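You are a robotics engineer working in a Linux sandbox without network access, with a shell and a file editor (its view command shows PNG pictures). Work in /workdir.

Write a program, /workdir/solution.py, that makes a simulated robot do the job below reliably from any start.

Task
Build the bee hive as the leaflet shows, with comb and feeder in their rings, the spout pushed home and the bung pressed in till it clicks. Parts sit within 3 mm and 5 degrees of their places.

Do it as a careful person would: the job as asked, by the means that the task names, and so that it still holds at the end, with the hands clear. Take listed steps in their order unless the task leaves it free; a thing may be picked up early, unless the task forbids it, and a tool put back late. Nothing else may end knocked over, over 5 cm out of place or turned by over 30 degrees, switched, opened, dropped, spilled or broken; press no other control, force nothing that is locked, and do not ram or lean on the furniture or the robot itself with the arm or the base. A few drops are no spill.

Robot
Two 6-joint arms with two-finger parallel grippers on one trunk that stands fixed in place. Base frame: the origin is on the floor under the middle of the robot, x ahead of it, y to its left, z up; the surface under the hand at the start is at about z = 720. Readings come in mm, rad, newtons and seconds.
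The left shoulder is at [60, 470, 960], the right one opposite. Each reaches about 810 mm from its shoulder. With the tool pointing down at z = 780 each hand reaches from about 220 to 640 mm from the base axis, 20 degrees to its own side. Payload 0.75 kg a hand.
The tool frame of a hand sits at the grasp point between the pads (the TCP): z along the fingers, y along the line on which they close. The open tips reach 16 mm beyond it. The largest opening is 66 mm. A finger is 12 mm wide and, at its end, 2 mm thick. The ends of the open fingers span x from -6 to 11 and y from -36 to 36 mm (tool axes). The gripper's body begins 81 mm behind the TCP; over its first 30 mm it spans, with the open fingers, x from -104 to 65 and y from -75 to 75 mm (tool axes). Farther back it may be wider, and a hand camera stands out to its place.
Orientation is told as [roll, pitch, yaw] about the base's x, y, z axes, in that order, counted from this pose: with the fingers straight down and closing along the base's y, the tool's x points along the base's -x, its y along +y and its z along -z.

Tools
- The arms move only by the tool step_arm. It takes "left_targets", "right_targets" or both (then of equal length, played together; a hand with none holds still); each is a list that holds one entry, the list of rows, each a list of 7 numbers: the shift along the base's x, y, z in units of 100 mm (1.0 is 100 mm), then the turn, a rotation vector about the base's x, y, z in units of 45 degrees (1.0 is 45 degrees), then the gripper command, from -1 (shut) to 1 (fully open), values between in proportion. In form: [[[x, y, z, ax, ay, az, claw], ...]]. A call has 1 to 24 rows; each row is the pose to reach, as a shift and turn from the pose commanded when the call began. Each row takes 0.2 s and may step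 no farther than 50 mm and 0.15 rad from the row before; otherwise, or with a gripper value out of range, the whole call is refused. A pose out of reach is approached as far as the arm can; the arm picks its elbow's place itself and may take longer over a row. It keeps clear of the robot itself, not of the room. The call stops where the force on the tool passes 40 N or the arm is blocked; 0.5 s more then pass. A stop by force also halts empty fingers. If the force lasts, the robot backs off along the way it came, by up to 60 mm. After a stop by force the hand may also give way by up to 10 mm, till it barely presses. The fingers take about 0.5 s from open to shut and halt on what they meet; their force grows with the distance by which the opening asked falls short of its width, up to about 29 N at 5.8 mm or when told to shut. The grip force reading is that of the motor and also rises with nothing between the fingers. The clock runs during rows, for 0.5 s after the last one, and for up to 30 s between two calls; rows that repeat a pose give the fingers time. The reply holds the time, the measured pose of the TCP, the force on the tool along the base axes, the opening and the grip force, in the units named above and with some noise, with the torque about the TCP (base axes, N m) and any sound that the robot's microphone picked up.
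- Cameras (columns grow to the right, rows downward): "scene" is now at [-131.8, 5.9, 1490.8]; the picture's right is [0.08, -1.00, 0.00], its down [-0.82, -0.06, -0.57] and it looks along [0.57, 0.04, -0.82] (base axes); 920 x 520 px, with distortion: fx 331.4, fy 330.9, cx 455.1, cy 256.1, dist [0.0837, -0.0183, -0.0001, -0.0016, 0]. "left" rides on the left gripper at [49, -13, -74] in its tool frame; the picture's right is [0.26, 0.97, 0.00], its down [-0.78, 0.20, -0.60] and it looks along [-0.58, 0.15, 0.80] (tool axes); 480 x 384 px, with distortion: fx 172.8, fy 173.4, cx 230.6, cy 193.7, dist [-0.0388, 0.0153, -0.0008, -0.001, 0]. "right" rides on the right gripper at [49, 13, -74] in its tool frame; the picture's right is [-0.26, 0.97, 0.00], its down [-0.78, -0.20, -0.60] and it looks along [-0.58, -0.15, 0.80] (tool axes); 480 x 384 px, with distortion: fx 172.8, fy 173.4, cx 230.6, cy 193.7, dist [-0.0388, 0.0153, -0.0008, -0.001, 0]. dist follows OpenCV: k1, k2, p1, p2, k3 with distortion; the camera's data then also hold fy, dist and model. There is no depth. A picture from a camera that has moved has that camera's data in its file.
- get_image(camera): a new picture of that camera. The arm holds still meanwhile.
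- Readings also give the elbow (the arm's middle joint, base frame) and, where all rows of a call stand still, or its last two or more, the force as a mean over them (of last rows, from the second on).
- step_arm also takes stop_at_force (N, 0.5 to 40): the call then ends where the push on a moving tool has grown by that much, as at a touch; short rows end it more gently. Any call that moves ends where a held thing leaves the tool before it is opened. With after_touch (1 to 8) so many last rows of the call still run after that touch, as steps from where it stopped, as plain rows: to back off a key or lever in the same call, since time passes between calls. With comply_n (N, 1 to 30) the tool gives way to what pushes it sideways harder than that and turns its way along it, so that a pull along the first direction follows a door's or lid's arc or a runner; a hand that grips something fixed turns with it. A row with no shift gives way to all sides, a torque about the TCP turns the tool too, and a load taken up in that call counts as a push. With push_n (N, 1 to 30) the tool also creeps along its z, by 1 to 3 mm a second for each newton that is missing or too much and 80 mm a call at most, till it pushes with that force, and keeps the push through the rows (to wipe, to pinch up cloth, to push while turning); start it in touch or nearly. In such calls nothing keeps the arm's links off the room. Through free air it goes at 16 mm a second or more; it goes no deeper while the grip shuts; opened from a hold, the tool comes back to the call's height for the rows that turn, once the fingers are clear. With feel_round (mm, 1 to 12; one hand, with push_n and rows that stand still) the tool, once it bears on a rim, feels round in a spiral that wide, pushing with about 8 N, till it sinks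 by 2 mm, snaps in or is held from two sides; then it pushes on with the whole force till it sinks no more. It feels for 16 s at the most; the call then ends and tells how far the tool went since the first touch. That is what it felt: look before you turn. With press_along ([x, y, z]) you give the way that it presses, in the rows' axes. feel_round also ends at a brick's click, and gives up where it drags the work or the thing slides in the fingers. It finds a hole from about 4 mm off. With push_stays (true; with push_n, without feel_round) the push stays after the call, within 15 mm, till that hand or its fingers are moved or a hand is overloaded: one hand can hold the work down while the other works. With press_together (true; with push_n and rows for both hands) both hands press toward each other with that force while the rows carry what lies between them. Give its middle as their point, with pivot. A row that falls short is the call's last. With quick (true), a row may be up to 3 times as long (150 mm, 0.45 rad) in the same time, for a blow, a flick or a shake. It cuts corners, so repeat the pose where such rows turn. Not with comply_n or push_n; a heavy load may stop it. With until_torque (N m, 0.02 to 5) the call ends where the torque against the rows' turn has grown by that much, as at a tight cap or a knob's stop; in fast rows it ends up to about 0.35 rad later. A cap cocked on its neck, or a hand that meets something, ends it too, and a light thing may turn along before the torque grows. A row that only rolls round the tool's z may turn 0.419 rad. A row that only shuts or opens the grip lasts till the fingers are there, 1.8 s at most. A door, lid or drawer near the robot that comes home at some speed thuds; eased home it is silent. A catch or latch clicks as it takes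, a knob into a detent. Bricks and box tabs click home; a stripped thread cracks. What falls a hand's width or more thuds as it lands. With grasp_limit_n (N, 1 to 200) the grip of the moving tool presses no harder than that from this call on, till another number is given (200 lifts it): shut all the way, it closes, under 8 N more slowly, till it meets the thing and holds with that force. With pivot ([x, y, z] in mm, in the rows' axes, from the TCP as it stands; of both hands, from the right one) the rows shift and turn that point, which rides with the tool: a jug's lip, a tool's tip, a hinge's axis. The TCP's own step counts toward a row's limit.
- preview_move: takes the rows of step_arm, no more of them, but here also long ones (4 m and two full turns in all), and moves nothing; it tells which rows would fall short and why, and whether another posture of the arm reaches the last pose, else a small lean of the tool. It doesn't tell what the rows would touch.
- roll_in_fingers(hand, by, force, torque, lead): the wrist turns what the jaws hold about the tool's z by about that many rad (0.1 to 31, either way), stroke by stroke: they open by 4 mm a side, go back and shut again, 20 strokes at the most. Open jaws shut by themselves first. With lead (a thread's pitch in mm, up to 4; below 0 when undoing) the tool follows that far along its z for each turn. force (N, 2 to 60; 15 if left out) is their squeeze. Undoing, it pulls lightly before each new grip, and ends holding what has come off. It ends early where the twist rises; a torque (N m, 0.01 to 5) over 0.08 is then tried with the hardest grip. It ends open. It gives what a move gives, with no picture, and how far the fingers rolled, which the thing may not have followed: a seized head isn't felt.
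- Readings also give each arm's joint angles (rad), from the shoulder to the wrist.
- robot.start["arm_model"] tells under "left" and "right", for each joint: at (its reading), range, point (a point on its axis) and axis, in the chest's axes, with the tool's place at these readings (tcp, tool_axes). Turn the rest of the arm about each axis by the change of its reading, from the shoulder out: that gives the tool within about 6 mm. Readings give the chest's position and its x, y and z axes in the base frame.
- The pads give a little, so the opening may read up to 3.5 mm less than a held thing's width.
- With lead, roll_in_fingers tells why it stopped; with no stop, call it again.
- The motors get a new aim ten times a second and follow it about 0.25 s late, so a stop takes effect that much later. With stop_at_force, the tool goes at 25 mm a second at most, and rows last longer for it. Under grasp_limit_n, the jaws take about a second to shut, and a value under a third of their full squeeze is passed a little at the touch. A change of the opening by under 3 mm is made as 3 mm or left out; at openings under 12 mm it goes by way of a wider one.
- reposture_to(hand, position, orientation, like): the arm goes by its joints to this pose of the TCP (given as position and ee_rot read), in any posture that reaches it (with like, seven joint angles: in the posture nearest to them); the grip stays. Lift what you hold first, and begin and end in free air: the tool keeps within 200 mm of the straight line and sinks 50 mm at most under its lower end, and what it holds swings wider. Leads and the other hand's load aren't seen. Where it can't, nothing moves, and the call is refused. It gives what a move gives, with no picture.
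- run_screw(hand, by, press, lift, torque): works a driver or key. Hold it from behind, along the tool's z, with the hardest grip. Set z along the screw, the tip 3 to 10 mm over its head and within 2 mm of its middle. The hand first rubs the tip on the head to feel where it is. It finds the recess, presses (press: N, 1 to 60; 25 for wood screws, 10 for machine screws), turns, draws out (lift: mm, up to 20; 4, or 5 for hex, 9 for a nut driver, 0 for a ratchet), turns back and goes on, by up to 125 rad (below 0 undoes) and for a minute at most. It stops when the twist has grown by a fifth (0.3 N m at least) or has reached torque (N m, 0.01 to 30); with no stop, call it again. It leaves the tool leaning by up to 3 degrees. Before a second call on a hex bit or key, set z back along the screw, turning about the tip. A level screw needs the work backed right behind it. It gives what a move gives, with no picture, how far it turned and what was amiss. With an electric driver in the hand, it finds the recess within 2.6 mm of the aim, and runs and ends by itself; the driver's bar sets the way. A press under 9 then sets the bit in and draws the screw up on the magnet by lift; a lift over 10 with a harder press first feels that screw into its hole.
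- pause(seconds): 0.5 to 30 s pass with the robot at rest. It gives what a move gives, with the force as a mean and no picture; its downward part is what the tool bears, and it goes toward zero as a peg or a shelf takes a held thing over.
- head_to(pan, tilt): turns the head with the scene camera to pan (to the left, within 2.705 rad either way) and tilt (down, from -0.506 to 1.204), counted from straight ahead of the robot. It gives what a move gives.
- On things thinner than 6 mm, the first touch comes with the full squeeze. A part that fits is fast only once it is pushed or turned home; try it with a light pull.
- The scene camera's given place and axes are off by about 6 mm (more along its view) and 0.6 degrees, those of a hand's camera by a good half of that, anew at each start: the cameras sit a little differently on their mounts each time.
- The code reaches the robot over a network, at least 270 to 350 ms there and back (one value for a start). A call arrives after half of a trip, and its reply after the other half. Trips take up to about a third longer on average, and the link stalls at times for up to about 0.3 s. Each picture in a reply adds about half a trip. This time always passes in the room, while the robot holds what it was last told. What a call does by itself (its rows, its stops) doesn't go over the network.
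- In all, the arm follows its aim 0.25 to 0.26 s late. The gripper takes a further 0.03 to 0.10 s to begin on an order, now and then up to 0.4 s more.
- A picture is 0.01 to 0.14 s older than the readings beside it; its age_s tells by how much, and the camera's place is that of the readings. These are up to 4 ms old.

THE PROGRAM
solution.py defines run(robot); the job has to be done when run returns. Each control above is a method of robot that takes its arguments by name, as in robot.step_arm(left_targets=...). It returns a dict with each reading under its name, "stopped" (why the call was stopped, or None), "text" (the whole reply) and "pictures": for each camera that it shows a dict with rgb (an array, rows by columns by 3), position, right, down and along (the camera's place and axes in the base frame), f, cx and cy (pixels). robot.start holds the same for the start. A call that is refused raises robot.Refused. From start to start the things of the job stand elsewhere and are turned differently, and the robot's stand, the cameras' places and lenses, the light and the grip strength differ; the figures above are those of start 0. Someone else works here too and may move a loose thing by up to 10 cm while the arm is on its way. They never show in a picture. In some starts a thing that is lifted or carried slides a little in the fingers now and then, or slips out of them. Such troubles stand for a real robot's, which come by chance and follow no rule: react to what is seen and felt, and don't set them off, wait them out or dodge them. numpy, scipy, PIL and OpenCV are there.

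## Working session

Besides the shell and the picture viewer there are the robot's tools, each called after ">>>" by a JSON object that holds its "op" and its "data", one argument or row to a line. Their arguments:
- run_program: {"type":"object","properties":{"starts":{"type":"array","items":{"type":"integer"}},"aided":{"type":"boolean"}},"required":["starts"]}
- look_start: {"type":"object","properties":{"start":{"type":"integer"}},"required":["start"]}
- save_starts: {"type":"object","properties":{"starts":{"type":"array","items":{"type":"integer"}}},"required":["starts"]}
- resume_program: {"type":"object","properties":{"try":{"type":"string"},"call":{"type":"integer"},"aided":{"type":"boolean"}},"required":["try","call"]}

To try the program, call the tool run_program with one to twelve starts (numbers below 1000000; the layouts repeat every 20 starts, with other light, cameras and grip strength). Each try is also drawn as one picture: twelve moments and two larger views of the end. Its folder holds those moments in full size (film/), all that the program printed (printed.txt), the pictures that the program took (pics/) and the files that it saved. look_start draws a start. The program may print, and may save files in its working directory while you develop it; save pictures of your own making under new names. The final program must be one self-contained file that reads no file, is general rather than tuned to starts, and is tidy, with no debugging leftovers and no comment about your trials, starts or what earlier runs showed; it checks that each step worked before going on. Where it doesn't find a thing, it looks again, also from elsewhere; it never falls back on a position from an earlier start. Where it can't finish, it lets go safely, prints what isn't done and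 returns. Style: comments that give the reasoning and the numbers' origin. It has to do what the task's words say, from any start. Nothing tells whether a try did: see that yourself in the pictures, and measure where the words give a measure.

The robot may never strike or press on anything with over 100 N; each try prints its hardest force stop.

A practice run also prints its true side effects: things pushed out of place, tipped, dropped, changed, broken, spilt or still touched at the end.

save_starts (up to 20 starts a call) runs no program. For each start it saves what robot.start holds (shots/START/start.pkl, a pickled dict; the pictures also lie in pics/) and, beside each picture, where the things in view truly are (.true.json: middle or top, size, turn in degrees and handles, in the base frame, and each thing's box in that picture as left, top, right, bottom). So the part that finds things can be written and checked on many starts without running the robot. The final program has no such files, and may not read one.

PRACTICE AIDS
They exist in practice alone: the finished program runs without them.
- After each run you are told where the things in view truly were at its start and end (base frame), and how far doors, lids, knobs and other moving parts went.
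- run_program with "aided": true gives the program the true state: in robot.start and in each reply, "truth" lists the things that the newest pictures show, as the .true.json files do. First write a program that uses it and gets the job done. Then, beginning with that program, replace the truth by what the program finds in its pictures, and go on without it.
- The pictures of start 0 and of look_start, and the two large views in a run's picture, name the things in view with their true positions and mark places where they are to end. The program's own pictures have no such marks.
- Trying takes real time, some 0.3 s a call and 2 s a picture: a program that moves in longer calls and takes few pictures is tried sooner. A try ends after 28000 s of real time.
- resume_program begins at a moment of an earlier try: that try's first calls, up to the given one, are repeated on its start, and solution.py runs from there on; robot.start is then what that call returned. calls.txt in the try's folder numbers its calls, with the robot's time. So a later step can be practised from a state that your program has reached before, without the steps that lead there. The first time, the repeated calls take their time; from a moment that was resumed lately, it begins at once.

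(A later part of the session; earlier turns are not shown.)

```bash
cd /workdir/dev; ./n.sh 027_start34 0 260 | grep -v "  miss\|to_go\|grip\|search" | head -90
```

```text
[6] === step 0 survey t=9 cpu=11
[12]   track left floor FAIL met 0.57 sc 0.55 sh 0.95 chi 49 r [ -2.3  -3.8 -11.3] [ 0.4 -0.8 -0.9]
[12]   track left floor FAIL met 0.59 sc 0.55 sh 0.95 chi 47 r [ -9.9  -2.9 -11.5] [ 0.4 -0.7 -0.7]
[12]   track left floor FAIL met 0.56 sc 0.55 sh 0.95 chi 47 r [ -9.9   4.5 -11.5] [ 0.5 -0.7 -0.7]
[12]   track left floor FAIL met 0.57 sc 0.55 sh 0.95 chi 46 r [ -7.5   6.8 -11.4] [ 0.4 -0.8  1.8]
[12]   track left floor FAIL met 0.60 sc 0.55 sh 0.95 chi 49 r [-11.6  -6.9 -11.5] [ 0.4 -0.7  0.8]
[23]   track right first yellow frame FAIL met 0.58 sc 0.69 sh 0.96 chi 55 r [-17.4  -4.2   2.1] [-3.6  7.8  0.6]
[25]   track right second yellow frame FAIL met 0.57 sc 0.64 sh 0.98 chi 93 r [-15.    1.9  12.1] [1.7 5.7 0.6]
[25]   track right second yellow frame FAIL met 0.55 sc 0.62 sh 0.98 chi 66 r [-4.4  1.7  4.1] [1.5 5.5 0.5]
[25]   track right second yellow frame FAIL met 0.53 sc 0.62 sh 0.98 chi 59 r [-0.4  1.   4.1] [ 1.2  5.4 -1.8]
[27]   track right floor FAIL met 0.28 sc 0.44 sh 0.95 chi 77 r [  4.5  14.  -14.6] [ 4.9 -3.6  1.2]
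[27]   track right floor FAIL met 0.24 sc 0.27 sh 0.83 chi -1
[27]   track right floor FAIL met 0.28 sc 0.28 sh 0.91 chi -1
[27]   track right floor FAIL met 0.28 sc 0.42 sh 0.95 chi -1
[27]   track right floor FAIL met 0.25 sc 0.24 sh 0.84 chi -1
[29]   track right feeder FAIL met 0.55 sc 0.64 sh 1.00 chi 48 r [  5.4 -12.1 -12.4] [-4.4 -1.3 -3.1]
[32]   track right floor FAIL met 0.23 sc 0.32 sh 0.94 chi -1
[32]   track right floor FAIL met 0.27 sc 0.31 sh 0.88 chi -1
[32]   track right floor FAIL met 0.27 sc 0.31 sh 0.88 chi -1
[32]   track right floor FAIL met 0.26 sc 0.29 sh 0.94 chi -1
[32]   track right floor FAIL met 0.30 sc 0.45 sh 0.97 chi -1
[35]   track left floor FAIL met 0.53 sc 0.61 sh 0.98 chi 39 r [-0.5 -1.7 -7.8] [ 0.8 -0.6 -0.2]
[35]   track left floor FAIL met 0.49 sc 0.60 sh 0.98 chi 38 r [-7.  -5.9 -7.8] [ 0.7 -0.9  0.1]
[35]   track left floor FAIL met 0.49 sc 0.60 sh 0.98 chi 39 r [-6.5 -7.6 -7.8] [ 0.8 -0.9  0.1]
[35]   track left floor FAIL met 0.48 sc 0.60 sh 0.98 chi 39 r [-6.3 -7.7 -7.8] [ 0.7 -0.9  0.1]
[35]   track left floor FAIL met 0.46 sc 0.60 sh 0.98 chi 40 r [-6.8 -7.8 -7.7] [ 0.9 -1.   1.6]
[39]   track right floor FAIL met 0.57 sc 0.66 sh 0.94 chi 108 r [-11.2   8.7 -18.5] [3.3 3.6 0.7]
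[39]   track right floor FAIL met 0.30 sc 0.33 sh 0.84 chi -1
[39]   track right floor FAIL met 0.29 sc 0.33 sh 0.82 chi -1
[39]   track right floor FAIL met 0.30 sc 0.43 sh 0.90 chi -1
[39]   track right floor FAIL met 0.23 sc 0.21 sh 0.45 chi -1
[42]   track left floor FAIL met 0.55 sc 0.52 sh 0.98 chi 41 r [-0.5  0.3 -8.1] [ 0.5 -0.7 -0.3]
[42]   track left floor FAIL met 0.53 sc 0.52 sh 0.98 chi 41 r [-4.9  2.  -8. ] [ 0.6 -0.9  1.5]
[42]   track left floor FAIL met 0.53 sc 0.52 sh 0.98 chi 42 r [-8.1  2.3 -8. ] [ 0.6 -0.8  2.5]
[42]   track left floor FAIL met 0.53 sc 0.52 sh 0.98 chi 43 r [-7.9 -3.4 -8. ] [ 0.6 -0.9 -2.5]
[42]   track left floor FAIL met 0.53 sc 0.52 sh 0.98 chi 43 r [-8.2 -4.1 -8. ] [ 0.5 -0.9 -2.5]
[49]   track right floor FAIL met 0.47 sc 0.63 sh 0.94 chi 116 r [ -2.    5.  -20.2] [3.4 2.  2.5]
[49]   track right floor FAIL met 0.31 sc 0.47 sh 0.94 chi -1
[49]   track right floor FAIL met 0.40 sc 0.53 sh 0.95 chi 81 r [ -9.2   1.3 -14.5] [ 3.5 -4.9 -3. ]
[49]   track right floor FAIL met 0.41 sc 0.53 sh 0.95 chi -1
[49]   track right floor FAIL met 0.39 sc 0.51 sh 0.95 chi 82 r [ -8.8  -3.8 -14. ] [ 3.2 -4.9 -3. ]
[52]   track left floor FAIL met 0.56 sc 0.56 sh 0.91 chi 44 r [ 1.1 -4.8 -8.7] [-0.1 -0.8  0.4]
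[52]   track left floor FAIL met 0.58 sc 0.56 sh 0.91 chi 44 r [-7.8  3.9 -8.8] [-0.  -0.8  2.6]
[52]   track left floor FAIL met 0.56 sc 0.56 sh 0.91 chi 44 r [-7.8  5.6 -8.7] [-0.  -0.8  4.1]
[52]   track left floor FAIL met 0.56 sc 0.56 sh 0.91 chi 44 r [-8.4  5.2 -8.7] [-0.  -0.8  2.6]
[52]   track left floor FAIL met 0.53 sc 0.56 sh 0.91 chi 42 r [-1.   6.7 -8.7] [ 0.  -0.9  0. ]
[55]   track right floor FAIL met 0.52 sc 0.49 sh 0.67 chi 89 r [-12.8  28.1 -45.4] [-5.  -2.6  1.8]
[57]   track right floor FAIL met 0.26 sc 0.17 sh 0.99 chi -1
[57]   track right floor FAIL met 0.37 sc 0.36 sh 0.98 chi -1
[57]   track right floor FAIL met 0.31 sc 0.43 sh 1.00 chi -1
[57]   track right floor FAIL met 0.29 sc 0.41 sh 1.00 chi -1
[57]   track right floor FAIL met 0.29 sc 0.41 sh 1.00 chi -1
[60]   track left floor FAIL met 0.13 sc 0.10 sh 0.86 chi -1
[65]   track right second yellow frame FAIL met 0.59 sc 0.62 sh 0.98 chi 101 r [-11.9  -0.8  11.2] [1.1 4.7 1.6]
[65]   track right second yellow frame FAIL met 0.57 sc 0.62 sh 0.98 chi 57 r [-2.   1.6  3.2] [ 1.2  4.4 -3.3]
[65]   track right second yellow frame FAIL met 0.21 sc 0.22 sh 0.99 chi -1
[65]   track right second yellow frame FAIL met 0.57 sc 0.62 sh 0.98 chi 58 r [-1.6  0.5  3.3] [ 1.5  4.3 -3.4]
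[70] === step 1 clear_site t=320 cpu=145
[72] plan feeder right 0.35 G [-1. -0. 27.] z [ 0.47  0.17 -0.87] goal [ 620. -136.  728.]
[72] plan feeder right 0.02 G [ 1.  1. 27.] z [ 0.09  0.15 -0.98] goal [ 410. -151.  728.]
[72] plan feeder left 2.50 G [ 5.  4. 24.] z [-0.38 -0.32 -0.87] goal [635. 104. 720.]
[72] plan feeder left 0.00 G [ 2. -3. 27.] z [ 0. -0. -1.] goal [500. 209. 728.]
[72] plan feeder right 1.65 G [ 1. -2. 27.] z [-0.32  0.56 -0.77] goal [635. -76. 720.]
[87] plan bung right 0.27 G [-1. -1. 30.] z [ 0.38  0.32 -0.87] goal [ 617. -135.  728.]
[87] plan bung left 1.92 G [-3. -6. 27.] z [ 0.25  0.43 -0.87] goal [632. 105. 720.]
[87] plan bung right 0.47 G [-1. -1. 30.] z [ 0.38  0.32 -0.87] goal [ 422. -150.  728.]
[87] plan bung left 2.05 G [ 2. -4. 29.] z [-0.09  0.15 -0.98] goal [572. 135. 720.]
[87] plan bung right 1.42 G [-3. -1. 30.] z [ 0.6   0.22 -0.77] goal [632. -75. 720.]
[90]   track right bung FAIL met 0.23 sc 0.12 sh 1.00 chi -1
[90]   track right bung FAIL met 0.26 sc 0.30 sh 1.00 chi -1
[90]   track right bung FAIL met 0.26 sc 0.30 sh 1.00 chi -1
[90] SETBACK the bung is not where it was
[92] === step 1 clear_site t=388 cpu=159
[94] plan bung right 0.28 G [-0. -1. 30.] z [ 0.09  0.49 -0.87] goal [ 617. -135.  728.]
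[94] plan bung right 0.48 G [-0. -1. 30.] z [ 0.09  0.49 -0.87] goal [ 422. -150.  728.]
[94] plan bung right 1.42 G [-3. -1. 30.] z [ 0.6   0.22 -0.77] goal [632. -75. 720.]
[94] plan bung right 0.37 G [-0. -1. 30.] z [ 0.09  0.49 -0.87] goal [ 617. -270.  728.]
[94] plan bung right 0.52 G [ 0.  0. 30.] z [ 0.17  0.3  -0.94] goal [ 542. -135.  728.]
[97]   track right bung FAIL met 0.31 sc 0.33 sh 1.00 chi -1
[97] SETBACK the bung is not where it was
[99] === step 1 clear_site t=414 cpu=165
[101] plan bung right 0.34 G [-1. -1. 30.] z [ 0.25  0.43 -0.87] goal [ 617. -135.  728.]
[101] plan bung right 0.53 G [-5. -4. 27.] z [ 0.38  0.32 -0.87] goal [ 422. -150.  728.]
[101] plan bung right 1.42 G [-3. -1. 30.] z [ 0.6   0.22 -0.77] goal [632. -75. 720.]
[101] plan bung right 0.41 G [ 0.  0. 30.] z [ 0.17  0.3  -0.94] goal [ 617. -270.  728.]
[101] plan bung right 0.49 G [ 0.  0. 30.] z [ 0.17  0.3  -0.94] goal [ 542. -135.  728.]
[119] === step 2 lay_floor t=464 cpu=172
[121]   track right floor FAIL met 0.61 sc 0.51 sh 0.94 chi 57 r [-1.8 -9.2 -1.1] [-1.6  3.4  3.5]
[121]   track right floor FAIL met 0.62 sc 0.51 sh 0.94 chi 36 r [-2.  -0.7 -1.3] [-1.5  3.4  1.7]
[121]   track right floor FAIL met 0.62 sc 0.51 sh 0.94 chi 38 r [-1.6 -0.9 -1.4] [-1.5  3.4 -0.8]
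```

```bash
cd /workdir/dev; awk -F'[][]' '$2<=25' ../runs/027_start34/notes.txt | cut -c1-150 | grep -v "search" | head -50; cat k20.py | head -30
```

```text
[2]   track left left ok met 0.77 sc 0.44 sh 1.00 chi 5 r [-3.3 -0.3  5.8] [0.2 0.  0.3]
[3]   track right right ok met 0.77 sc 0.52 sh 1.00 chi 3 r [ 3.   2.9 -1.3] [0.1 0.5 0.1]
[6]   track scene lid ok met 0.61 sc 0.68 sh 1.00 chi 15 r [ 16.1 -12.5 -16.9] [ 4.7 -0.5  2.2]
[6]   track scene blue frame ok met 0.78 sc 0.65 sh 1.00 chi 3 r [ 13.5  -9.7 -18. ] [ 0.6  1.2 -0.1]
[6]   track scene green frame ok met 0.72 sc 0.68 sh 1.00 chi 2 r [ 2.2 -7.9 -7.3] [ 0.7  1.1 -0.6]
[6]   track scene first yellow frame ok met 0.64 sc 0.67 sh 1.00 chi 1 r [-1.2  4.9  6.3] [ 0.3  0.9 -1.5]
[6]   track scene second yellow frame ok met 0.65 sc 0.63 sh 1.00 chi 1 r [0.3 1.3 0.7] [ 1.  -0.3  0.1]
[6]   track scene floor ok met 0.72 sc 0.65 sh 1.00 chi 2 r [-7.1 -6.4 -8.1] [ 0.9 -0.1  0.2]
[6]   track scene first board ok met 0.62 sc 0.72 sh 0.83 chi 2 r [-1.9 12.  -7.2] [-0.  -0.   0.2]
[6]   track scene second board ok met 0.65 sc 0.77 sh 0.68 chi 5 r [-1.8 13.  -9.9] [-0.  -0.8  1.3]
[6]   track scene comb ok met 0.55 sc 0.41 sh 0.95 chi 0 r [ 5.   2.3 -3.8] [-0.2  1.   2.2]
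[6]   track scene feeder ok met 0.53 sc 0.50 sh 1.00 chi 0 r [ 0.4  1.1 -4.7] [-0.4  0.6 -0. ]
[6]   track scene spout ok met 0.48 sc 0.28 sh 1.00 chi 0 r [-12.7   3.2  -8.6] [ 1.2 -0.3  0.1]
[6]   track scene bung ok met 0.49 sc 0.43 sh 1.00 chi 0 r [ 5.   1.4 -8.2] [-0.  3. -0.]
[6] === step 0 survey t=9 cpu=11
[8]   track left blue frame ok met 0.55 sc 0.40 sh 0.96 chi 5 r [  6.8 -10.8  10.6] [-1.  -0.5 -1.8]
[10]   track left green frame ok met 0.55 sc 0.58 sh 0.96 chi 2 r [ 0.2  4.  -2.9] [ 0.6 -0.6  0.3]
[12]   track left floor FAIL met 0.57 sc 0.55 sh 0.95 chi 49 r [ -2.3  -3.8 -11.3] [ 0.4 -0.8 -0.9]
[12]   track left floor FAIL met 0.59 sc 0.55 sh 0.95 chi 47 r [ -9.9  -2.9 -11.5] [ 0.4 -0.7 -0.7]
[12]   track left floor FAIL met 0.56 sc 0.55 sh 0.95 chi 47 r [ -9.9   4.5 -11.5] [ 0.5 -0.7 -0.7]
[12]   track left floor FAIL met 0.57 sc 0.55 sh 0.95 chi 46 r [ -7.5   6.8 -11.4] [ 0.4 -0.8  1.8]
[12]   track left floor FAIL met 0.60 sc 0.55 sh 0.95 chi 49 r [-11.6  -6.9 -11.5] [ 0.4 -0.7  0.8]
[14]   track left comb ok met 0.43 sc 0.56 sh 1.00 chi 8 r [ 6.6  5.6 -8.9] [-0.5  0.1  4.5]
[16]   track left spout ok met 0.39 sc 0.39 sh 1.00 chi 32 r [-6.7  5.  -5.7] [ 4.1 -1.3 -1.4]
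[18]   track left bung ok met 0.52 sc 0.54 sh 1.00 chi 16 r [ 4.2  1.7 -6.9] [ 1.  -0.   5.4]
[21]   track right lid ok met 0.47 sc 0.63 sh 1.00 chi 26 r [4.2 6.1 2.6] [ 8.2 -0.6 -3.8]
[23]   track right first yellow frame FAIL met 0.58 sc 0.69 sh 0.96 chi 55 r [-17.4  -4.2   2.1] [-3.6  7.8  0.6]
[23]   track right first yellow frame ok met 0.59 sc 0.69 sh 0.96 chi 10 r [-1.6  2.6 -1.9] [-3.9  7.7  5.5]
[23]   track right first yellow frame ok met 0.59 sc 0.69 sh 0.96 chi 10 r [-1.   2.2 -1.9] [-3.9  7.7  5.5]
[23]   track right first yellow frame ok met 0.58 sc 0.69 sh 0.96 chi 9 r [-2.9  2.6 -1.9] [-3.6  7.9  0.5]
[23]   track right first yellow frame ok met 0.59 sc 0.69 sh 0.96 chi 13 r [-1.9  1.  -1.9] [-4.2  7.6  9.5]
[25]   track right second yellow frame FAIL met 0.57 sc 0.64 sh 0.98 chi 93 r [-15.    1.9  12.1] [1.7 5.7 0.6]
[25]   track right second yellow frame FAIL met 0.55 sc 0.62 sh 0.98 chi 66 r [-4.4  1.7  4.1] [1.5 5.5 0.5]
[25]   track right second yellow frame FAIL met 0.53 sc 0.62 sh 0.98 chi 59 r [-0.4  1.   4.1] [ 1.2  5.4 -1.8]
from lib import *
out=[]
for d in sorted(glob.glob('/workdir/runs/02[2456]_*')):
    R=Run(os.path.basename(d)); es=[e for e in R.tracks if e['cam']!='scene' and e['name'] not in SIDES]
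    if not es or es[0]['n']>12: continue
    e=es[0]; w=R.world(e)
    tr=true_poses([c for c in R.log if c['kind']=='call' and c['f']=='get_image' and c['kw']['camera']=='scene'][0]['rep']['truth'])
    d_=np.array([(w.pose(k)-tr[k])[:3,3] for k in tr if k in w.local and 'yellow' not in k and 'board' not in k]); m=np.median(d_,0)
    w2=R.world(R.tracks[-1]); 
    print(os.path.basename(d),m.round(0),'sig',np.sqrt(w.doubt(None,'blue frame').diagonal()[:2]).round(1),'offsets',(w2.errors['left offset']/DEG).round(1),(w2.errors['right offset']/DEG).round(1)); out.append(np.r_[m,w2.errors['left offset']/DEG,w2.errors['right offset']/DEG])
print(np.sqrt((np.array(out)**2).mean(0)))
```

```bash
cd /workdir/dev; grep -B12 -A3 "STOPPED.*40 N" ../runs/027_start35/notes.txt | cut -c1-170; echo; grep -n "SETBACK\|===" ../runs/027_start41/notes.txt | cut -c1-100 | head -12;  awk -F'[][]' '$2>6 && $2<=45' ../runs/027_start41/notes.txt | cut -c1-150 | head -50
```

```text
[164]   track left floor ok met 0.51 sc 0.09 sh 0.22 chi 4 r [-0.1 -0.4 -3. ] [-1.4 -0.4 -0.3]
[164]   track left spout ok met 0.46 sc 0.50 sh 0.86 chi 1 r [ 2.  -1.   1.2] [-0.  -2.5  0.6]
[165]   track right blue frame ok met 0.49 sc 0.52 sh 0.85 chi 2 r [-0.5  1.1 -0.4] [-0.2  0.   0.1]
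[165]   track right floor ok met 0.49 sc 0.05 sh 0.39 chi 4 r [ 0.8 -1.4  0.4] [-0.5  0.7  0.3]
[165]   track right spout FAIL met 0.29 sc 0.12 sh 0.86 chi -1 r [0. 0. 0.] [0. 0. 0.]
[165]   track right spout FAIL met 0.32 sc 0.11 sh 0.86 chi -1 r [0. 0. 0.] [0. 0. 0.]
[165]   track right spout FAIL met 0.34 sc 0.14 sh 0.79 chi -1 r [0. 0. 0.] [0. 0. 0.]
[165]   to_go spout [-0.6  0.2 11.2]
[165] plan blue frame right 0.05 G [ -2. -72.  31.] z [-0.17  0.   -0.98] goal [418. -43. 746.]
[168]   track right blue frame ok met 0.45 sc 0.47 sh 0.74 chi 2 r [ 0.5  0.6 -0.8] [-0.1  0.2 -0.1]
[168]   track right floor ok met 0.55 sc 0.13 sh 0.45 chi 3 r [-0.8  0.3 -0.4] [-0.1 -0.2  0.3]
[172]   settle right False [ 0.6 -0.1 -1.3]
[176] STOPPED stopped in row 1 (right hand): the force on the tool passed its limit at 40 N (the readings are from after the stop); the commanded pose is now the measured
[176] SETBACK the right arm stopped in row 1 (right hand): the force on the tool passed its limit at 40 N (the readings are from after the stop); the commanded pose is no
[178] grip right (59.2,) 59.30 0.10
[181]   search scene second yellow frame [(0.22, [371.0, -341.0, 724.0], 1), (0.2, [362.0, -351.0, 724.0], 1)]

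27:[6] === step 0 survey t=10 cpu=12
105:[50] SETBACK the comb is nowhere to be seen
110:[52] === step 0 survey t=181 cpu=64
187:[104] SETBACK the comb is nowhere to be seen
192:[105] === step 0 survey t=359 cpu=108
227:[135] === step 1 clear_site t=463 cpu=132
241:[151] === step 2 lay_floor t=498 cpu=137
252:[164] === step 3 ('comb',) t=532 cpu=141
261:[170] SETBACK the fingers missed the comb
265:[175] === step 3 ('comb',) t=556 cpu=144
299:[190] SETBACK the fingers missed the comb
303:[195] === step 3 ('comb',) t=653 cpu=198
[8]   track left blue frame ok met 0.46 sc 0.50 sh 0.84 chi 30 r [ 11.9 -12.4  -0.5] [-2.9 -7.2  1.2]
[10]   track left blue frame FAIL met 0.37 sc 0.51 sh 0.98 chi 89 r [19.3 -5.5 -8.5] [-0.2 -4.1  0.3]
[10]   search left blue frame [(0.26, [402.0, 432.0, 724.0], 1), (0.24, [399.0, 441.0, 724.0], 1)]
[10]   track left blue frame FAIL met 0.30 sc 0.41 sh 0.97 chi -1 r [0. 0. 0.] [0. 0. 0.]
[10]   track left blue frame ok met 0.54 sc 0.56 sh 0.98 chi 22 r [-23.8  11.8 -13.6] [ 4.4 -1.1  8.5]
[10]   track left blue frame FAIL met 0.18 sc 0.43 sh 0.98 chi -1 r [0. 0. 0.] [0. 0. 0.]
[10]   track left blue frame ok met 0.56 sc 0.58 sh 0.98 chi 14 r [ -0.4  11.5 -13.6] [ 4.3 -1.5 -3. ]
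[12]   track left green frame ok met 0.56 sc 0.70 sh 0.96 chi 21 r [ 5.3 -0.1 -6.1] [-1.9 -1.3  2. ]
[14]   track left floor FAIL met 0.51 sc 0.68 sh 1.00 chi 108 r [ -3.4  -1.8 -20. ] [-1.5  2.4  1.2]
[14]   search left floor [(0.3, [499.0, -22.0, 724.0], 1), (0.28, [487.0, -18.0, 724.0], 1)]
[14]   track left floor FAIL met 0.29 sc 0.63 sh 1.00 chi -1 r [0. 0. 0.] [0. 0. 0.]
[14]   track left floor FAIL met 0.33 sc 0.51 sh 1.00 chi -1 r [0. 0. 0.] [0. 0. 0.]
[14]   track left floor ok met 0.35 sc 0.35 sh 0.93 chi 11 r [-3.1  0.2  2.1] [ 1.2 -2.7 -3.6]
[14]   track left floor FAIL met 0.37 sc 0.35 sh 0.93 chi -1 r [0. 0. 0.] [0. 0. 0.]
[16]   track left comb FAIL met 0.31 sc 0.46 sh 1.00 chi -1 r [0. 0. 0.] [0. 0. 0.]
[16]   search left comb [(0.42, [557.0, 301.0, 724.0], 1), (0.41, [557.0, 301.0, 724.0], 1)]
[16]   track left comb FAIL met 0.29 sc 0.45 sh 1.00 chi -1 r [0. 0. 0.] [0. 0. 0.]
[16]   track left comb FAIL met 0.32 sc 0.45 sh 1.00 chi -1 r [0. 0. 0.] [0. 0. 0.]
[16]   track left comb FAIL met 0.29 sc 0.46 sh 1.00 chi -1 r [0. 0. 0.] [0. 0. 0.]
[16]   track left comb FAIL met 0.30 sc 0.45 sh 1.00 chi -1 r [0. 0. 0.] [0. 0. 0.]
[18]   track left spout FAIL met 0.35 sc 0.39 sh 1.00 chi -1 r [0. 0. 0.] [0. 0. 0.]
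[18]   search left spout [(0.33, [380.0, 161.0, 735.0], 0), (0.32, [380.0, 160.0, 735.0], 0)]
[18]   track left spout FAIL met 0.42 sc 0.42 sh 1.00 chi -1 r [0. 0. 0.] [0. 0. 0.]
[18]   track left spout FAIL met 0.38 sc 0.42 sh 1.00 chi -1 r [0. 0. 0.] [0. 0. 0.]
[18]   track left spout FAIL met 0.43 sc 0.42 sh 1.00 chi -1 r [0. 0. 0.] [0. 0. 0.]
[21]   track right lid FAIL met 0.53 sc 0.51 sh 0.98 chi 38 r [ 0.1 10.5  1.6] [-0.6 -7.5 -7.3]
[21]   search right lid [(0.37, [418.0, -477.0, 724.0], 1), (0.36, [418.0, -474.0, 724.0], 1)]
[21]   track right lid ok met 0.54 sc 0.51 sh 0.98 chi 6 r [ 2.5 -0.2 -2.3] [ 0.  -7.6  1.1]
[21]   track right lid ok met 0.54 sc 0.51 sh 0.98 chi 6 r [-0.4 -0.1 -2.3] [ 0.  -7.6  1.1]
[21]   track right lid ok met 0.54 sc 0.51 sh 0.98 chi 6 r [-1.9  0.3 -2.3] [ 0.1 -7.6  1.1]
[21]   track right lid ok met 0.54 sc 0.51 sh 0.98 chi 13 r [20.8  0.2 -2.3] [ 0.1 -7.6  1.1]
[23]   track right first yellow frame ok met 0.64 sc 0.47 sh 0.93 chi 11 r [-19.2  -0.8   9.4] [ 2.2 -0.3 -5.8]
[25]   track right second yellow frame ok met 0.59 sc 0.67 sh 0.99 chi 3 r [-1.3 -2.3  3. ] [-0.2  0.2  0.5]
[27]   track right floor FAIL met 0.26 sc 0.27 sh 0.97 chi -1 r [0. 0. 0.] [0. 0. 0.]
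[27]   search right floor [(0.42, [520.0, -35.0, 724.0], 1), (0.39, [513.0, -36.0, 724.0], 1)]
[27]   track right floor ok met 0.66 sc 0.65 sh 0.98 chi 18 r [ 1.1  1.1 -7.4] [-0.7 -0.1  0. ]
[27]   track right floor ok met 0.65 sc 0.65 sh 0.98 chi 19 r [-0.3  8.7 -7.4] [-0.7 -0.1  2.5]
[27]   track right floor ok met 0.48 sc 0.44 sh 0.96 chi 17 r [-0.9 -8.7 -7.2] [1.4 0.1 0.1]
[27]   track right floor ok met 0.68 sc 0.65 sh 0.98 chi 23 r [  1.  -15.2  -7.6] [-0.5  0.   0.1]
[29]   track right feeder ok met 0.76 sc 0.73 sh 1.00 chi 9 r [ 9.6  1.4 -4.5] [ 0.5 -1.  -1.6]
[31]   track right bung ok met 0.49 sc 0.67 sh 1.00 chi 30 r [ 6.2 -6.5 -6.8] [-1.7 -0.1 -6. ]
[34]   track left comb FAIL met 0.27 sc 0.56 sh 1.00 chi -1 r [0. 0. 0.] [0. 0. 0.]
[34]   search left comb [(0.53, [561.0, 301.0, 724.0], 1), (0.53, [560.0, 299.0, 724.0], 1)]
[34]   track left comb FAIL met 0.29 sc 0.57 sh 1.00 chi -1 r [0. 0. 0.] [0. 0. 0.]
[34]   track left comb FAIL met 0.29 sc 0.57 sh 1.00 chi -1 r [0. 0. 0.] [0. 0. 0.]
[34]   track left comb FAIL met 0.26 sc 0.57 sh 1.00 chi -1 r [0. 0. 0.] [0. 0. 0.]
[34]   track left comb FAIL met 0.26 sc 0.54 sh 1.00 chi -1 r [0. 0. 0.] [0. 0. 0.]
[36]   search scene comb [(0.43, [565.0, 303.0, 724.0], 1), (0.42, [566.0, 304.0, 724.0], 1)]
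[36]   track scene comb ok met 0.46 sc 0.42 sh 1.00 chi 0 r [ 3.5  3.1 -3.4] [ 0.2  1.4 -0. ]
[36]   track scene comb ok met 0.46 sc 0.43 sh 1.00 chi 0 r [ 2.2  2.1 -3. ] [ 0.2  1.5 -0. ]
```

```bash
cd /workdir/dev; cat > k31.py <<'E'
"""k31.py run n:name ... prints all fits of a track"""
from lib import *
R=Run(sys.argv[1]); fit=Sight.fit
def f(s,T,*a):
    r=fit(s,T,*a); rows,sh=s.edges(r[0]); print('   fit met %.2f sc %.2f rows %d sh %.2f'%(r[3],s.match(r[0],0)[0],len(rows),sh),twist(inv(T0)@r[0])[:3].round(1),(twist(inv(T0)@r[0])[3:]/DEG).round(1)); return r
Sight.fit=f
for a in sys.argv[2:]:
    n,nm=a.split(':'); p=R.pic(int(n)); e=[e for e in R.tracks if e['n']==int(n) and nm in e['name']][0]; w=R.world(e); T0=w.relative(p.camera+' camera',e['name'])[0]
    print(a,np.sqrt(w.doubt(p.camera+' camera',e['name']).diagonal())*[1,1,1,57,57,57]); print(w.track(p,e['name']))
E
python3 k31.py 027_start41 16:comb 18:spout 34:comb; python3 k31.py 027_start35 165:spout; ./n.sh 027_start35 165 178 all; python3 t2.py 027_start35 170 178 right 'entrance spout'
```

```text
16:comb [2.9  2.55 0.82 0.38 0.35 5.01]
   fit met 0.18 sc 0.25 rows 152 sh 1.00 [-1.1 -0.4 -1. ] [-0.   0.1  0.1]
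   fit met 0.22 sc 0.46 rows 155 sh 1.00 [-2.7 -1.  -7.9] [-0.9  4.4 -5.5]
   fit met 0.24 sc 0.47 rows 156 sh 1.00 [-2.3 -1.9 -9.4] [-0.8  4.6 -5.5]
   fit met 0.23 sc 0.46 rows 155 sh 1.00 [-2.7 -0.9 -8. ] [-0.7  4.4 -5.6]
   fit met 0.31 sc 0.46 rows 155 sh 1.00 [ -0.5  -2.4 -11.3] [0.5 2.8 1.7]
False
18:spout [0.82 2.91 2.52 3.94 0.44 0.31]
   fit met 0.13 sc 0.09 rows 104 sh 1.00 [-0.6  0.5  0.4] [ 0.3 -0.1 -0.1]
   fit met 0.27 sc 0.30 rows 104 sh 1.00 [-5.2  3.4  5.2] [ 1.9  1.2 -1.9]
   fit met 0.33 sc 0.40 rows 104 sh 1.00 [-9.9  1.1  4.8] [ 1.9  1.3 -2.5]
   fit met 0.33 sc 0.39 rows 104 sh 1.00 [-10.1   1.    4.9] [ 1.7  2.1 -2.7]
   fit met 0.35 sc 0.39 rows 104 sh 1.00 [-10.7   0.7   4.9] [ 1.7  2.3 -2.3]
False
34:comb [2.68 2.58 0.76 0.27 0.32 5.01]
   fit met 0.14 sc 0.23 rows 154 sh 1.00 [-0.3  0.3  0.3] [-0.1  0.1  0. ]
   fit met 0.23 sc 0.56 rows 154 sh 1.00 [ -1.   -2.3 -10. ] [-4.7  1.7 -4.1]
   fit met 0.25 sc 0.56 rows 157 sh 1.00 [-1.8 -2.2 -8.9] [-2.3  1.6 -3.4]
   fit met 0.27 sc 0.57 rows 156 sh 1.00 [ -1.6  -1.6 -10.4] [-3.8  3.3 -2.9]
   fit met 0.27 sc 0.56 rows 152 sh 1.00 [ -0.9  -1.5 -10.8] [-3.8  2.   2.4]
False
165:spout [1.4  0.89 0.96 1.18 1.25 2.36]
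   fit met 0.29 sc 0.12 rows 88 sh 0.86 [ 0.7 -0.7 -0.4] [-1.  -0.7  0. ]
False
[165]   track right blue frame ok met 0.49 sc 0.52 sh 0.85 chi 2 r [-0.5  1.1 -0.4] [-0.2  0.   0.1]
[165]   track right floor ok met 0.49 sc 0.05 sh 0.39 chi 4 r [ 0.8 -1.4  0.4] [-0.5  0.7  0.3]
[165]   track right spout FAIL met 0.29 sc 0.12 sh 0.86 chi -1
[165]   track right spout FAIL met 0.32 sc 0.11 sh 0.86 chi -1
[165]   track right spout FAIL met 0.34 sc 0.14 sh 0.79 chi -1
[165]   to_go spout [-0.6  0.2 11.2]
[165] plan blue frame right 0.05 G [ -2. -72.  31.] z [-0.17  0.   -0.98] goal [418. -43. 746.]
[168]   track right blue frame ok met 0.45 sc 0.47 sh 0.74 chi 2 r [ 0.5  0.6 -0.8] [-0.1  0.2 -0.1]
[168]   track right floor ok met 0.55 sc 0.13 sh 0.45 chi 3 r [-0.8  0.3 -0.4] [-0.1 -0.2  0.3]
[172]   settle right False [ 0.6 -0.1 -1.3]
[176] STOPPED stopped in row 1 (right hand): the force on the tool passed its limit at 40 N (the readings are from after the stop); the commanded pose
[176] SETBACK the right arm stopped in row 1 (right hand): the force on the tool passed its limit at 40 N (the readings are from after the stop); the 
[178] grip right (59.2,) 59.30 0.10
170 step  floor [421.  -45.2] y-152 t0 | entrance spout [ -1.2 -78.9 767. ] y0 t93 | [385.2, 14.4, 803.1] 65.9 [1.3, 0.7, 0.6] 
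171 step  floor [421.  -45.2] y-152 t0 | entrance spout [ -1.2 -78.9 767. ] y0 t93 | [383.8, 13.3, 803.9] 65.9 [-0.4, -1.1, -2.0] 
172 step  floor [421.  -45.2] y-152 t0 | entrance spout [ -1.2 -78.9 767. ] y0 t93 | [385.8, 15.1, 804.5] 65.9 [3.7, 4.1, -1.1] 
173 step  floor [421.  -45.2] y-152 t0 | entrance spout [ -1.2 -78.9 767. ] y0 t93 | [382.1, 20.9, 805.1] 65.9 [-3.3, -6.0, 0.1] 
174 step  floor [421.  -45.2] y-152 t0 | entrance spout [ -1.6 -79.8 767. ] y0 t93 | [386.6, 24.0, 778.1] 65.9 [-2.9, -5.4, 1.3] 
175 step  floor [421.  -45.2] y-152 t0 | entrance spout [ -1.6 -79.8 767. ] y0 t93 | [388.0, 19.3, 778.5] 65.9 [2.5, 5.3, -2.8] 
176 step  floor [422.  -40.2] y-152 t0 | entrance spout [  0.5 -67.4 768. ] y0 t90 | [390.4, 18.5, 782.5] 51.9 [-2.3, -2.4, 1.2] 
177 paus  floor [422.  -40.2] y-152 t0 | entrance spout [  0.  -68.2 768. ] y0 t90 | [390.4, 19.3, 781.1] 45.2 [1.2, 2.3, 0.7] 
178 step  floor [422.  -40.2] y-152 t0 | entrance spout [  0.  -68.2 768. ] y0 t90 | [389.2, 17.9, 780.7] 59.3 [-1.5, -1.8, 0.7] 
```

```bash
cd /workdir/dev; cat > t.py <<'E'
from ed import *
sub('e_world.py',"""        for board in set(BOARDS) & set(self.local):
            inside""","""        for board in BOARDS:
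            if board not in self.local:
                return None
            inside""")
sub('e_world.py','''"""The height of the table or board under a part at T, None if it may hang over an edge."""''','''"""The height of the table or board under a part at T; None if that is not sure."""''')
sub('g_job.py',"""        for name in new:
            world.track(picture, name)
""","""        for name in sorted(new, key=lambda name: name not in BOARDS):
            world.stand(name)       # only now is it known on what
            world.track(picture, name)
""")
sub('g_job.py',"""    ways = [grasp((0, 0, upturned), azimuth, lean) for azimuth in AROUND for lean in (-140, -130, 130, 140)]
""","""    ways = [grasp((0, 0, upturned), azimuth, lean) @ shift(0, 0, -2.5)
            for azimuth in AROUND for lean in (-135, 135)]
""")
sub('g_job.py',"for azimuth in (0, 90, 180, 270) for lean in LEANS[1:-1]]\n","for azimuth in (0, 90, 180, 270) for lean in range(-50, 51, 5)]\n")
sub('g_job.py',"""leans by 53 degrees at most, with its pads side by side.\"\"\"
    return T[2, 2] < -0.6 and""","""leans by 65 degrees at most, with its pads side by side.\"\"\"
    return T[2, 2] < -0.42 and""")
span('g_job.py',"    def make_handy(","    # -- the floor",'''    def make_handy(self, name, goals, before):
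        """Plans a part's way to one of the goals.

        While no grasp serves both ends, the part is turned where it stands, or set
        down where one does. Failing that it is laid where it can be stood up.
        """
        world, shape, ways = self.world, SHAPES[name], grasps(name)

        def handy(T):
            return self.plan(name, ways, goals, before, here=T)

        def can_stand_up(T):
            return self.plan(name, ways, alike(name, T @ inv(shape.rests[1]) @ shape.rests[0]), 25 * Z, here=T)

        for _ in range(4):
            self.make_room(name, ways)
            plan = self.plan(name, ways, goals, before)
            if plan:
                return plan
            stopovers = [(self.free_places(name), handy)]
            if shape.round:
                stopovers.append((self.free_places(name, rest=1), can_stand_up))
            elif not world.aloft(name):
                stopovers.insert(0, ([[world.pose(name) @ turn(Z, angle) for angle in (90, 180, 270)]], handy))
            if not any(self.relocate(name, *stopover) for stopover in stopovers):
                break
            self.make_sure_of(name)
        raise Setback(f'no way to bring the {name} to its place')

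''')
span('g_job.py',"    def relocate(","    def make_room(",'''    def plan_move(self, name, places, suits):
        """The best plan to one of the first few places in reach, in a pose that suits."""
        plans, ways = [], grasps(name)
        for poses in places:
            options = filter(None, (self.plan(name, ways, alike(name, T), 25 * Z) for T in poses))
            plans += itertools.islice((plan for plan in sorted(options, key=first) if suits(plan.goal)), 1)
            if len(plans) == 4:
                break
        return min(plans, key=first, default=None)

    def relocate(self, name, places, suits=lambda T: True):
        """Moves a part to one of the places; tells whether there was a way."""
        plan = self.plan(name, grasps(name)) and self.plan_move(name, places, suits)
        if plan:
            self.pick(plan.side, name, plan.grasp)
            self.set_down(plan.side, name, plan.goal)
        return bool(plan)

''')
E
python3 t.py; grep -n "def lying" -A2 ../src/a_geom.py
```

```text
113:def lying(T):
114-    return abs(T[2, 2]) < 0.7
115-
```

```bash
cd /workdir/dev; cat > t.py <<'E'
from ed import *
span('g_job.py',"    def plan_move(","    def make_room(",'''    def relocate(self, name, places, suits=lambda T: True):
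        """Moves a part to the handiest of the first few places in reach; tells whether there was one."""
        ways = grasps(name)
        places = ([goal for T in poses if suits(T) for goal in alike(name, T)] for poses in places)
        plans = filter(None, (self.plan(name, ways, goals, 25 * Z) for goals in places if goals))
        plan = self.plan(name, ways) and min(itertools.islice(plans, 5), key=first, default=None)
        if plan:
            self.pick(plan.side, name, plan.grasp)
            self.set_down(plan.side, name, plan.goal)
        return bool(plan)

''')
span('dev/k30.py',"    def reloc(","    goal=",'''    def sd(side,name,goal): w.put(name,None,goal,spread(1,1)); w.stand(name); out.append('%s->%.0f%s'%(name[:4],goal[2,2],'E'*int(abs(last[-1][2,1])>.7)))
    last=[]; j.pick=lambda side,name,G:last.append(G); j.set_down=sd; j.make_sure_of=lambda n:None
''')
sub('dev/k30.py',"    print(run[-2:]","    if res=='FAIL': pickle.dump((run,name,T),open(f'/tmp/f_{sys.argv[1]}_{it}.pkl','wb')); res+=f' {sys.argv[1]}_{it}'\n    print(run[-2:]")
E
python3 t.py; export OMP_NUM_THREADS=1 OPENBLAS_NUM_THREADS=1; timeout 500 python3 k30.py 0 60 > k30.txt 2>&1 & sleep 1; timeout 500 python3 k30.py 1 60 > k30b.txt 2>&1; wait; cat k30.txt k30b.txt | wc -l; grep -h FAIL k30.txt k30b.txt; cat k30.txt k30b.txt | awk '{print $(NF-1)}' | sort -n | tail -3
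```

```text
40
40 feeder rest 1 [101. -56.] x 497 gap 45 [] FAIL 0_1 1 s
42 spout rest 0 [117.  60.] x 540 gap 41 [] FAIL 0_15 0 s
53 bung rest 1 [ -4. -87.] x 360 gap 3 [] FAIL 0_22 2 s
36 feeder rest 1 [ 49. -49.] x 466 gap 2 [] FAIL 1_4 2 s
38 comb rest 1 [ 99. 318.] x 455 gap 11 [] FAIL 1_6 21 s
38 spout rest 0 [-30.  98.] x 326 gap 4 [] FAIL 1_13 1 s
76
78
79
```

```bash
cd /workdir/dev; cat k30.txt k30b.txt | cut -c1-110
```

```text
53 comb rest 1 [ 27. 286.] x 391 gap 37 ['comb->-0'] ok left lean 60 17 s
40 feeder rest 1 [101. -56.] x 497 gap 45 [] FAIL 0_1 1 s
42 bung rest 1 [103. 101.] x 527 gap 72 [] ok left lean 50 1 s
38 bung rest 1 [  78. -109.] x 433 gap 40 ['bung->0'] ok right lean 50 76 s
42 bung rest 1 [ -53. -266.] x 371 gap 179 [] ok right lean 50 1 s
53 comb rest 1 [205. 305.] x 569 gap 9 ['comb->-0E'] ok left lean 55 20 s
40 feeder rest 1 [131. -92.] x 526 gap 63 ['feed->0', 'feed->1'] ok right lean 30 48 s
40 feeder rest 0 [137. 224.] x 533 gap 176 [] ok left lean 10 0 s
36 spout rest 0 [ -5. 173.] x 412 gap 17 [] ok left lean 10 0 s
42 bung rest 1 [ 69. -67.] x 494 gap 27 [] ok right lean 50 1 s
38 spout rest 1 [ 30. 253.] x 386 gap 17 ['spou->0'] ok left lean 14 8 s
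36 feeder rest 2 [ 85. -73.] x 503 gap 32 ['feed->0'] ok right lean 29 39 s
40 spout rest 0 [-127.   97.] x 270 gap 58 [] ok left lean 10 0 s
40 bung rest 0 [-54. -71.] x 341 gap 12 [] ok right lean 40 1 s
40 feeder rest 2 [70. 63.] x 466 gap 16 ['feed->0', 'feed->1'] ok left lean 10 45 s
42 spout rest 0 [117.  60.] x 540 gap 41 [] FAIL 0_15 0 s
36 comb rest 0 [123.  31.] x 538 gap 24 [] ok left lean 10 0 s
36 bung rest 1 [ 115. -170.] x 532 gap 112 ['bung->0E'] ok right lean 49 39 s
53 bung rest 1 [-88.  72.] x 276 gap 11 ['bung->0'] ok right lean 55 57 s
40 feeder rest 2 [ 75. 255.] x 470 gap 158 ['feed->0', 'feed->1'] ok left lean 10 45 s
38 feeder rest 1 [-98. -92.] x 256 gap 60 ['feed->0', 'feed->1'] ok right lean 0 40 s
42 bung rest 1 [  50. -175.] x 475 gap 106 [] ok right lean 55 0 s
53 bung rest 1 [ -4. -87.] x 360 gap 3 [] FAIL 0_22 2 s
40 feeder rest 2 [ 39. 211.] x 435 gap 103 ['feed->0', 'feed->1'] ok left lean 10 44 s
36 comb rest 1 [166. 115.] x 582 gap 21 ['comb->-0'] ok left lean 50 18 s
38 bung rest 1 [118. -72.] x 473 gap 22 ['bung->0'] ok right lean 50 78 s
53 bung rest 2 [-29. -99.] x 335 gap 2 ['bung->0'] ok right lean 50 79 s
36 feeder rest 1 [ 49. -49.] x 466 gap 2 [] FAIL 1_4 2 s
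42 bung rest 1 [   4. -186.] x 429 gap 70 ['bung->0'] ok right lean 45 42 s
38 comb rest 1 [ 99. 318.] x 455 gap 11 [] FAIL 1_6 21 s
36 bung rest 1 [ -32. -204.] x 385 gap 91 ['bung->0'] ok right lean 59 43 s
40 bung rest 1 [ 139. -187.] x 534 gap 165 [] ok right lean 55 0 s
42 bung rest 1 [  18. -124.] x 442 gap 35 ['bung->0E'] ok right lean 50 40 s
38 spout rest 0 [ -0. 293.] x 356 gap 67 [] ok left lean 10 0 s
36 comb rest 1 [97. 15.] x 512 gap 1 ['comb->-0E'] ok left lean 50 21 s
53 feeder rest 2 [  57. -162.] x 420 gap 20 ['feed->0', 'feed->1'] ok right lean 0 53 s
38 spout rest 0 [-30.  98.] x 326 gap 4 [] FAIL 1_13 1 s
36 feeder rest 0 [ -16. -224.] x 402 gap 65 [] ok right lean 29 1 s
53 bung rest 1 [ -55. -172.] x 308 gap 79 [] ok right lean 50 1 s
53 spout rest 0 [ 36. -68.] x 398 gap 14 [] ok right lean 10 0 s
```

```bash
cd /workdir/dev; cat > t.py <<'E'
from ed import *
span('g_job.py',"    # The pads' heights keep the tips off","def width_of",'''    # The pads' heights keep the tips off the rings and the lid, and leave the spout's shank free.
    z, upturned = {'comb': (17.5, 12), 'feeder': (19, 12), 'bung': (21.5, 15), 'spout': (37, 27)}[name]
    ways = [grasp((0, 0, z), azimuth, lean) for azimuth in AROUND for lean in LEANS]
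    ways += [grasp((0, 0, upturned), azimuth, lean) @ shift(0, 0, -2.5) for azimuth in AROUND for lean in (-135, 135)]
    # Lying, it has its x up. Then it can also be held end to end, where room is short.
    return ways + [shift(1, 0, SHAPES[name].centre[2] if azimuth % 180 else z) @ turn(Y, 90)
                   @ grasp(0 * Z, azimuth, lean) for azimuth in (0, 90, 180, 270) for lean in range(-50, 51, 5)]


''')
sub('g_job.py',"""            cost = max(map(strain, take)) + 1.5 * (1 + (here @ G)[2, 2]) + abs(G[2, 1])
""","""            # Best is a steep hand that comes from behind the part and holds it by its sides.
            cost = max(map(strain, take)) + 1.5 * (1 + (here @ G)[2, 2]) + (G[2, 2] > -0.1) + abs(G[2, 1])
""")
E
python3 t.py; cat > k32.py <<'E'
from lib import *
for tag in sys.argv[1:]:
    run,name,T=pickle.load(open(f'/tmp/f_{tag}.pkl','rb')); j=job_at(run,3+list(SEATS).index(name)); w=j.world; w.put(name,None,T,spread(1,1)); here=T
    print(tag,name,T[:3,3],'axis',T[:3,2],'hive',w.pose('floor')[:3,3],heading(w.pose('floor')[:3,0])); res=[]
    for side in SIDES:
        ob=j.obstacles(side,[name,*SIDES]); itself=Solids([(here,SHAPES[name].solids)])
        for G in grasps(name):
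            U=here@G
            if from_above(U):
                take=[inverse(side,U@shift(0,0,-b)) for b in (0,25,55)]; c=max(map(strain,take)); o=min(66,width_of(name,G)+20)
                pts,ex=hand_points(o); d=ob.distance(apply(U,pts))-ex
                res.append((d.min(),side,U[:3,2],c,pts[d.argmin()],c<np.inf and j.clearance(side,take,ob,o),abs(G[2,1])>.7))
    for r in sorted(res,key=first,reverse=True)[:3]: print('  ',*[np.round(x,2) if not isinstance(x,str) else x for x in r])
    for r in sorted([r for r in res if r[3]<np.inf],key=first,reverse=True)[:3]: print('  reach',*[np.round(x,2) if not isinstance(x,str) else x for x in r])
E
python3 k32.py 0_1 0_15 0_22 1_4 1_6 1_13
```

```text
0_1 feeder [496.51  -7.09 735.03] axis [ 0.52 -0.85  0.07] hive [395.77  48.65 719.9 ] -134.35439388248395Traceback (most recent call last):
  File "/workdir/dev/k32.py", line 13, in <module>
    for r in sorted(res,key=first,reverse=True)[:3]: print('  ',*[np.round(x,2) if not isinstance(x,str) else x for x in r])
                                                                  ~~~~~~~~^^^^^
    return _wrapfunc(a, 'round', decimals=decimals, out=out)
    return _wrapit(obj, method, *args, **kwds)
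    result = getattr(arr, method)(*args, **kwds)
numpy._core._exceptions._UFuncOutputCastingError: Cannot cast ufunc 'multiply' output from dtype('float64') to dtype('bool') with casting rule 'same_kind'
```

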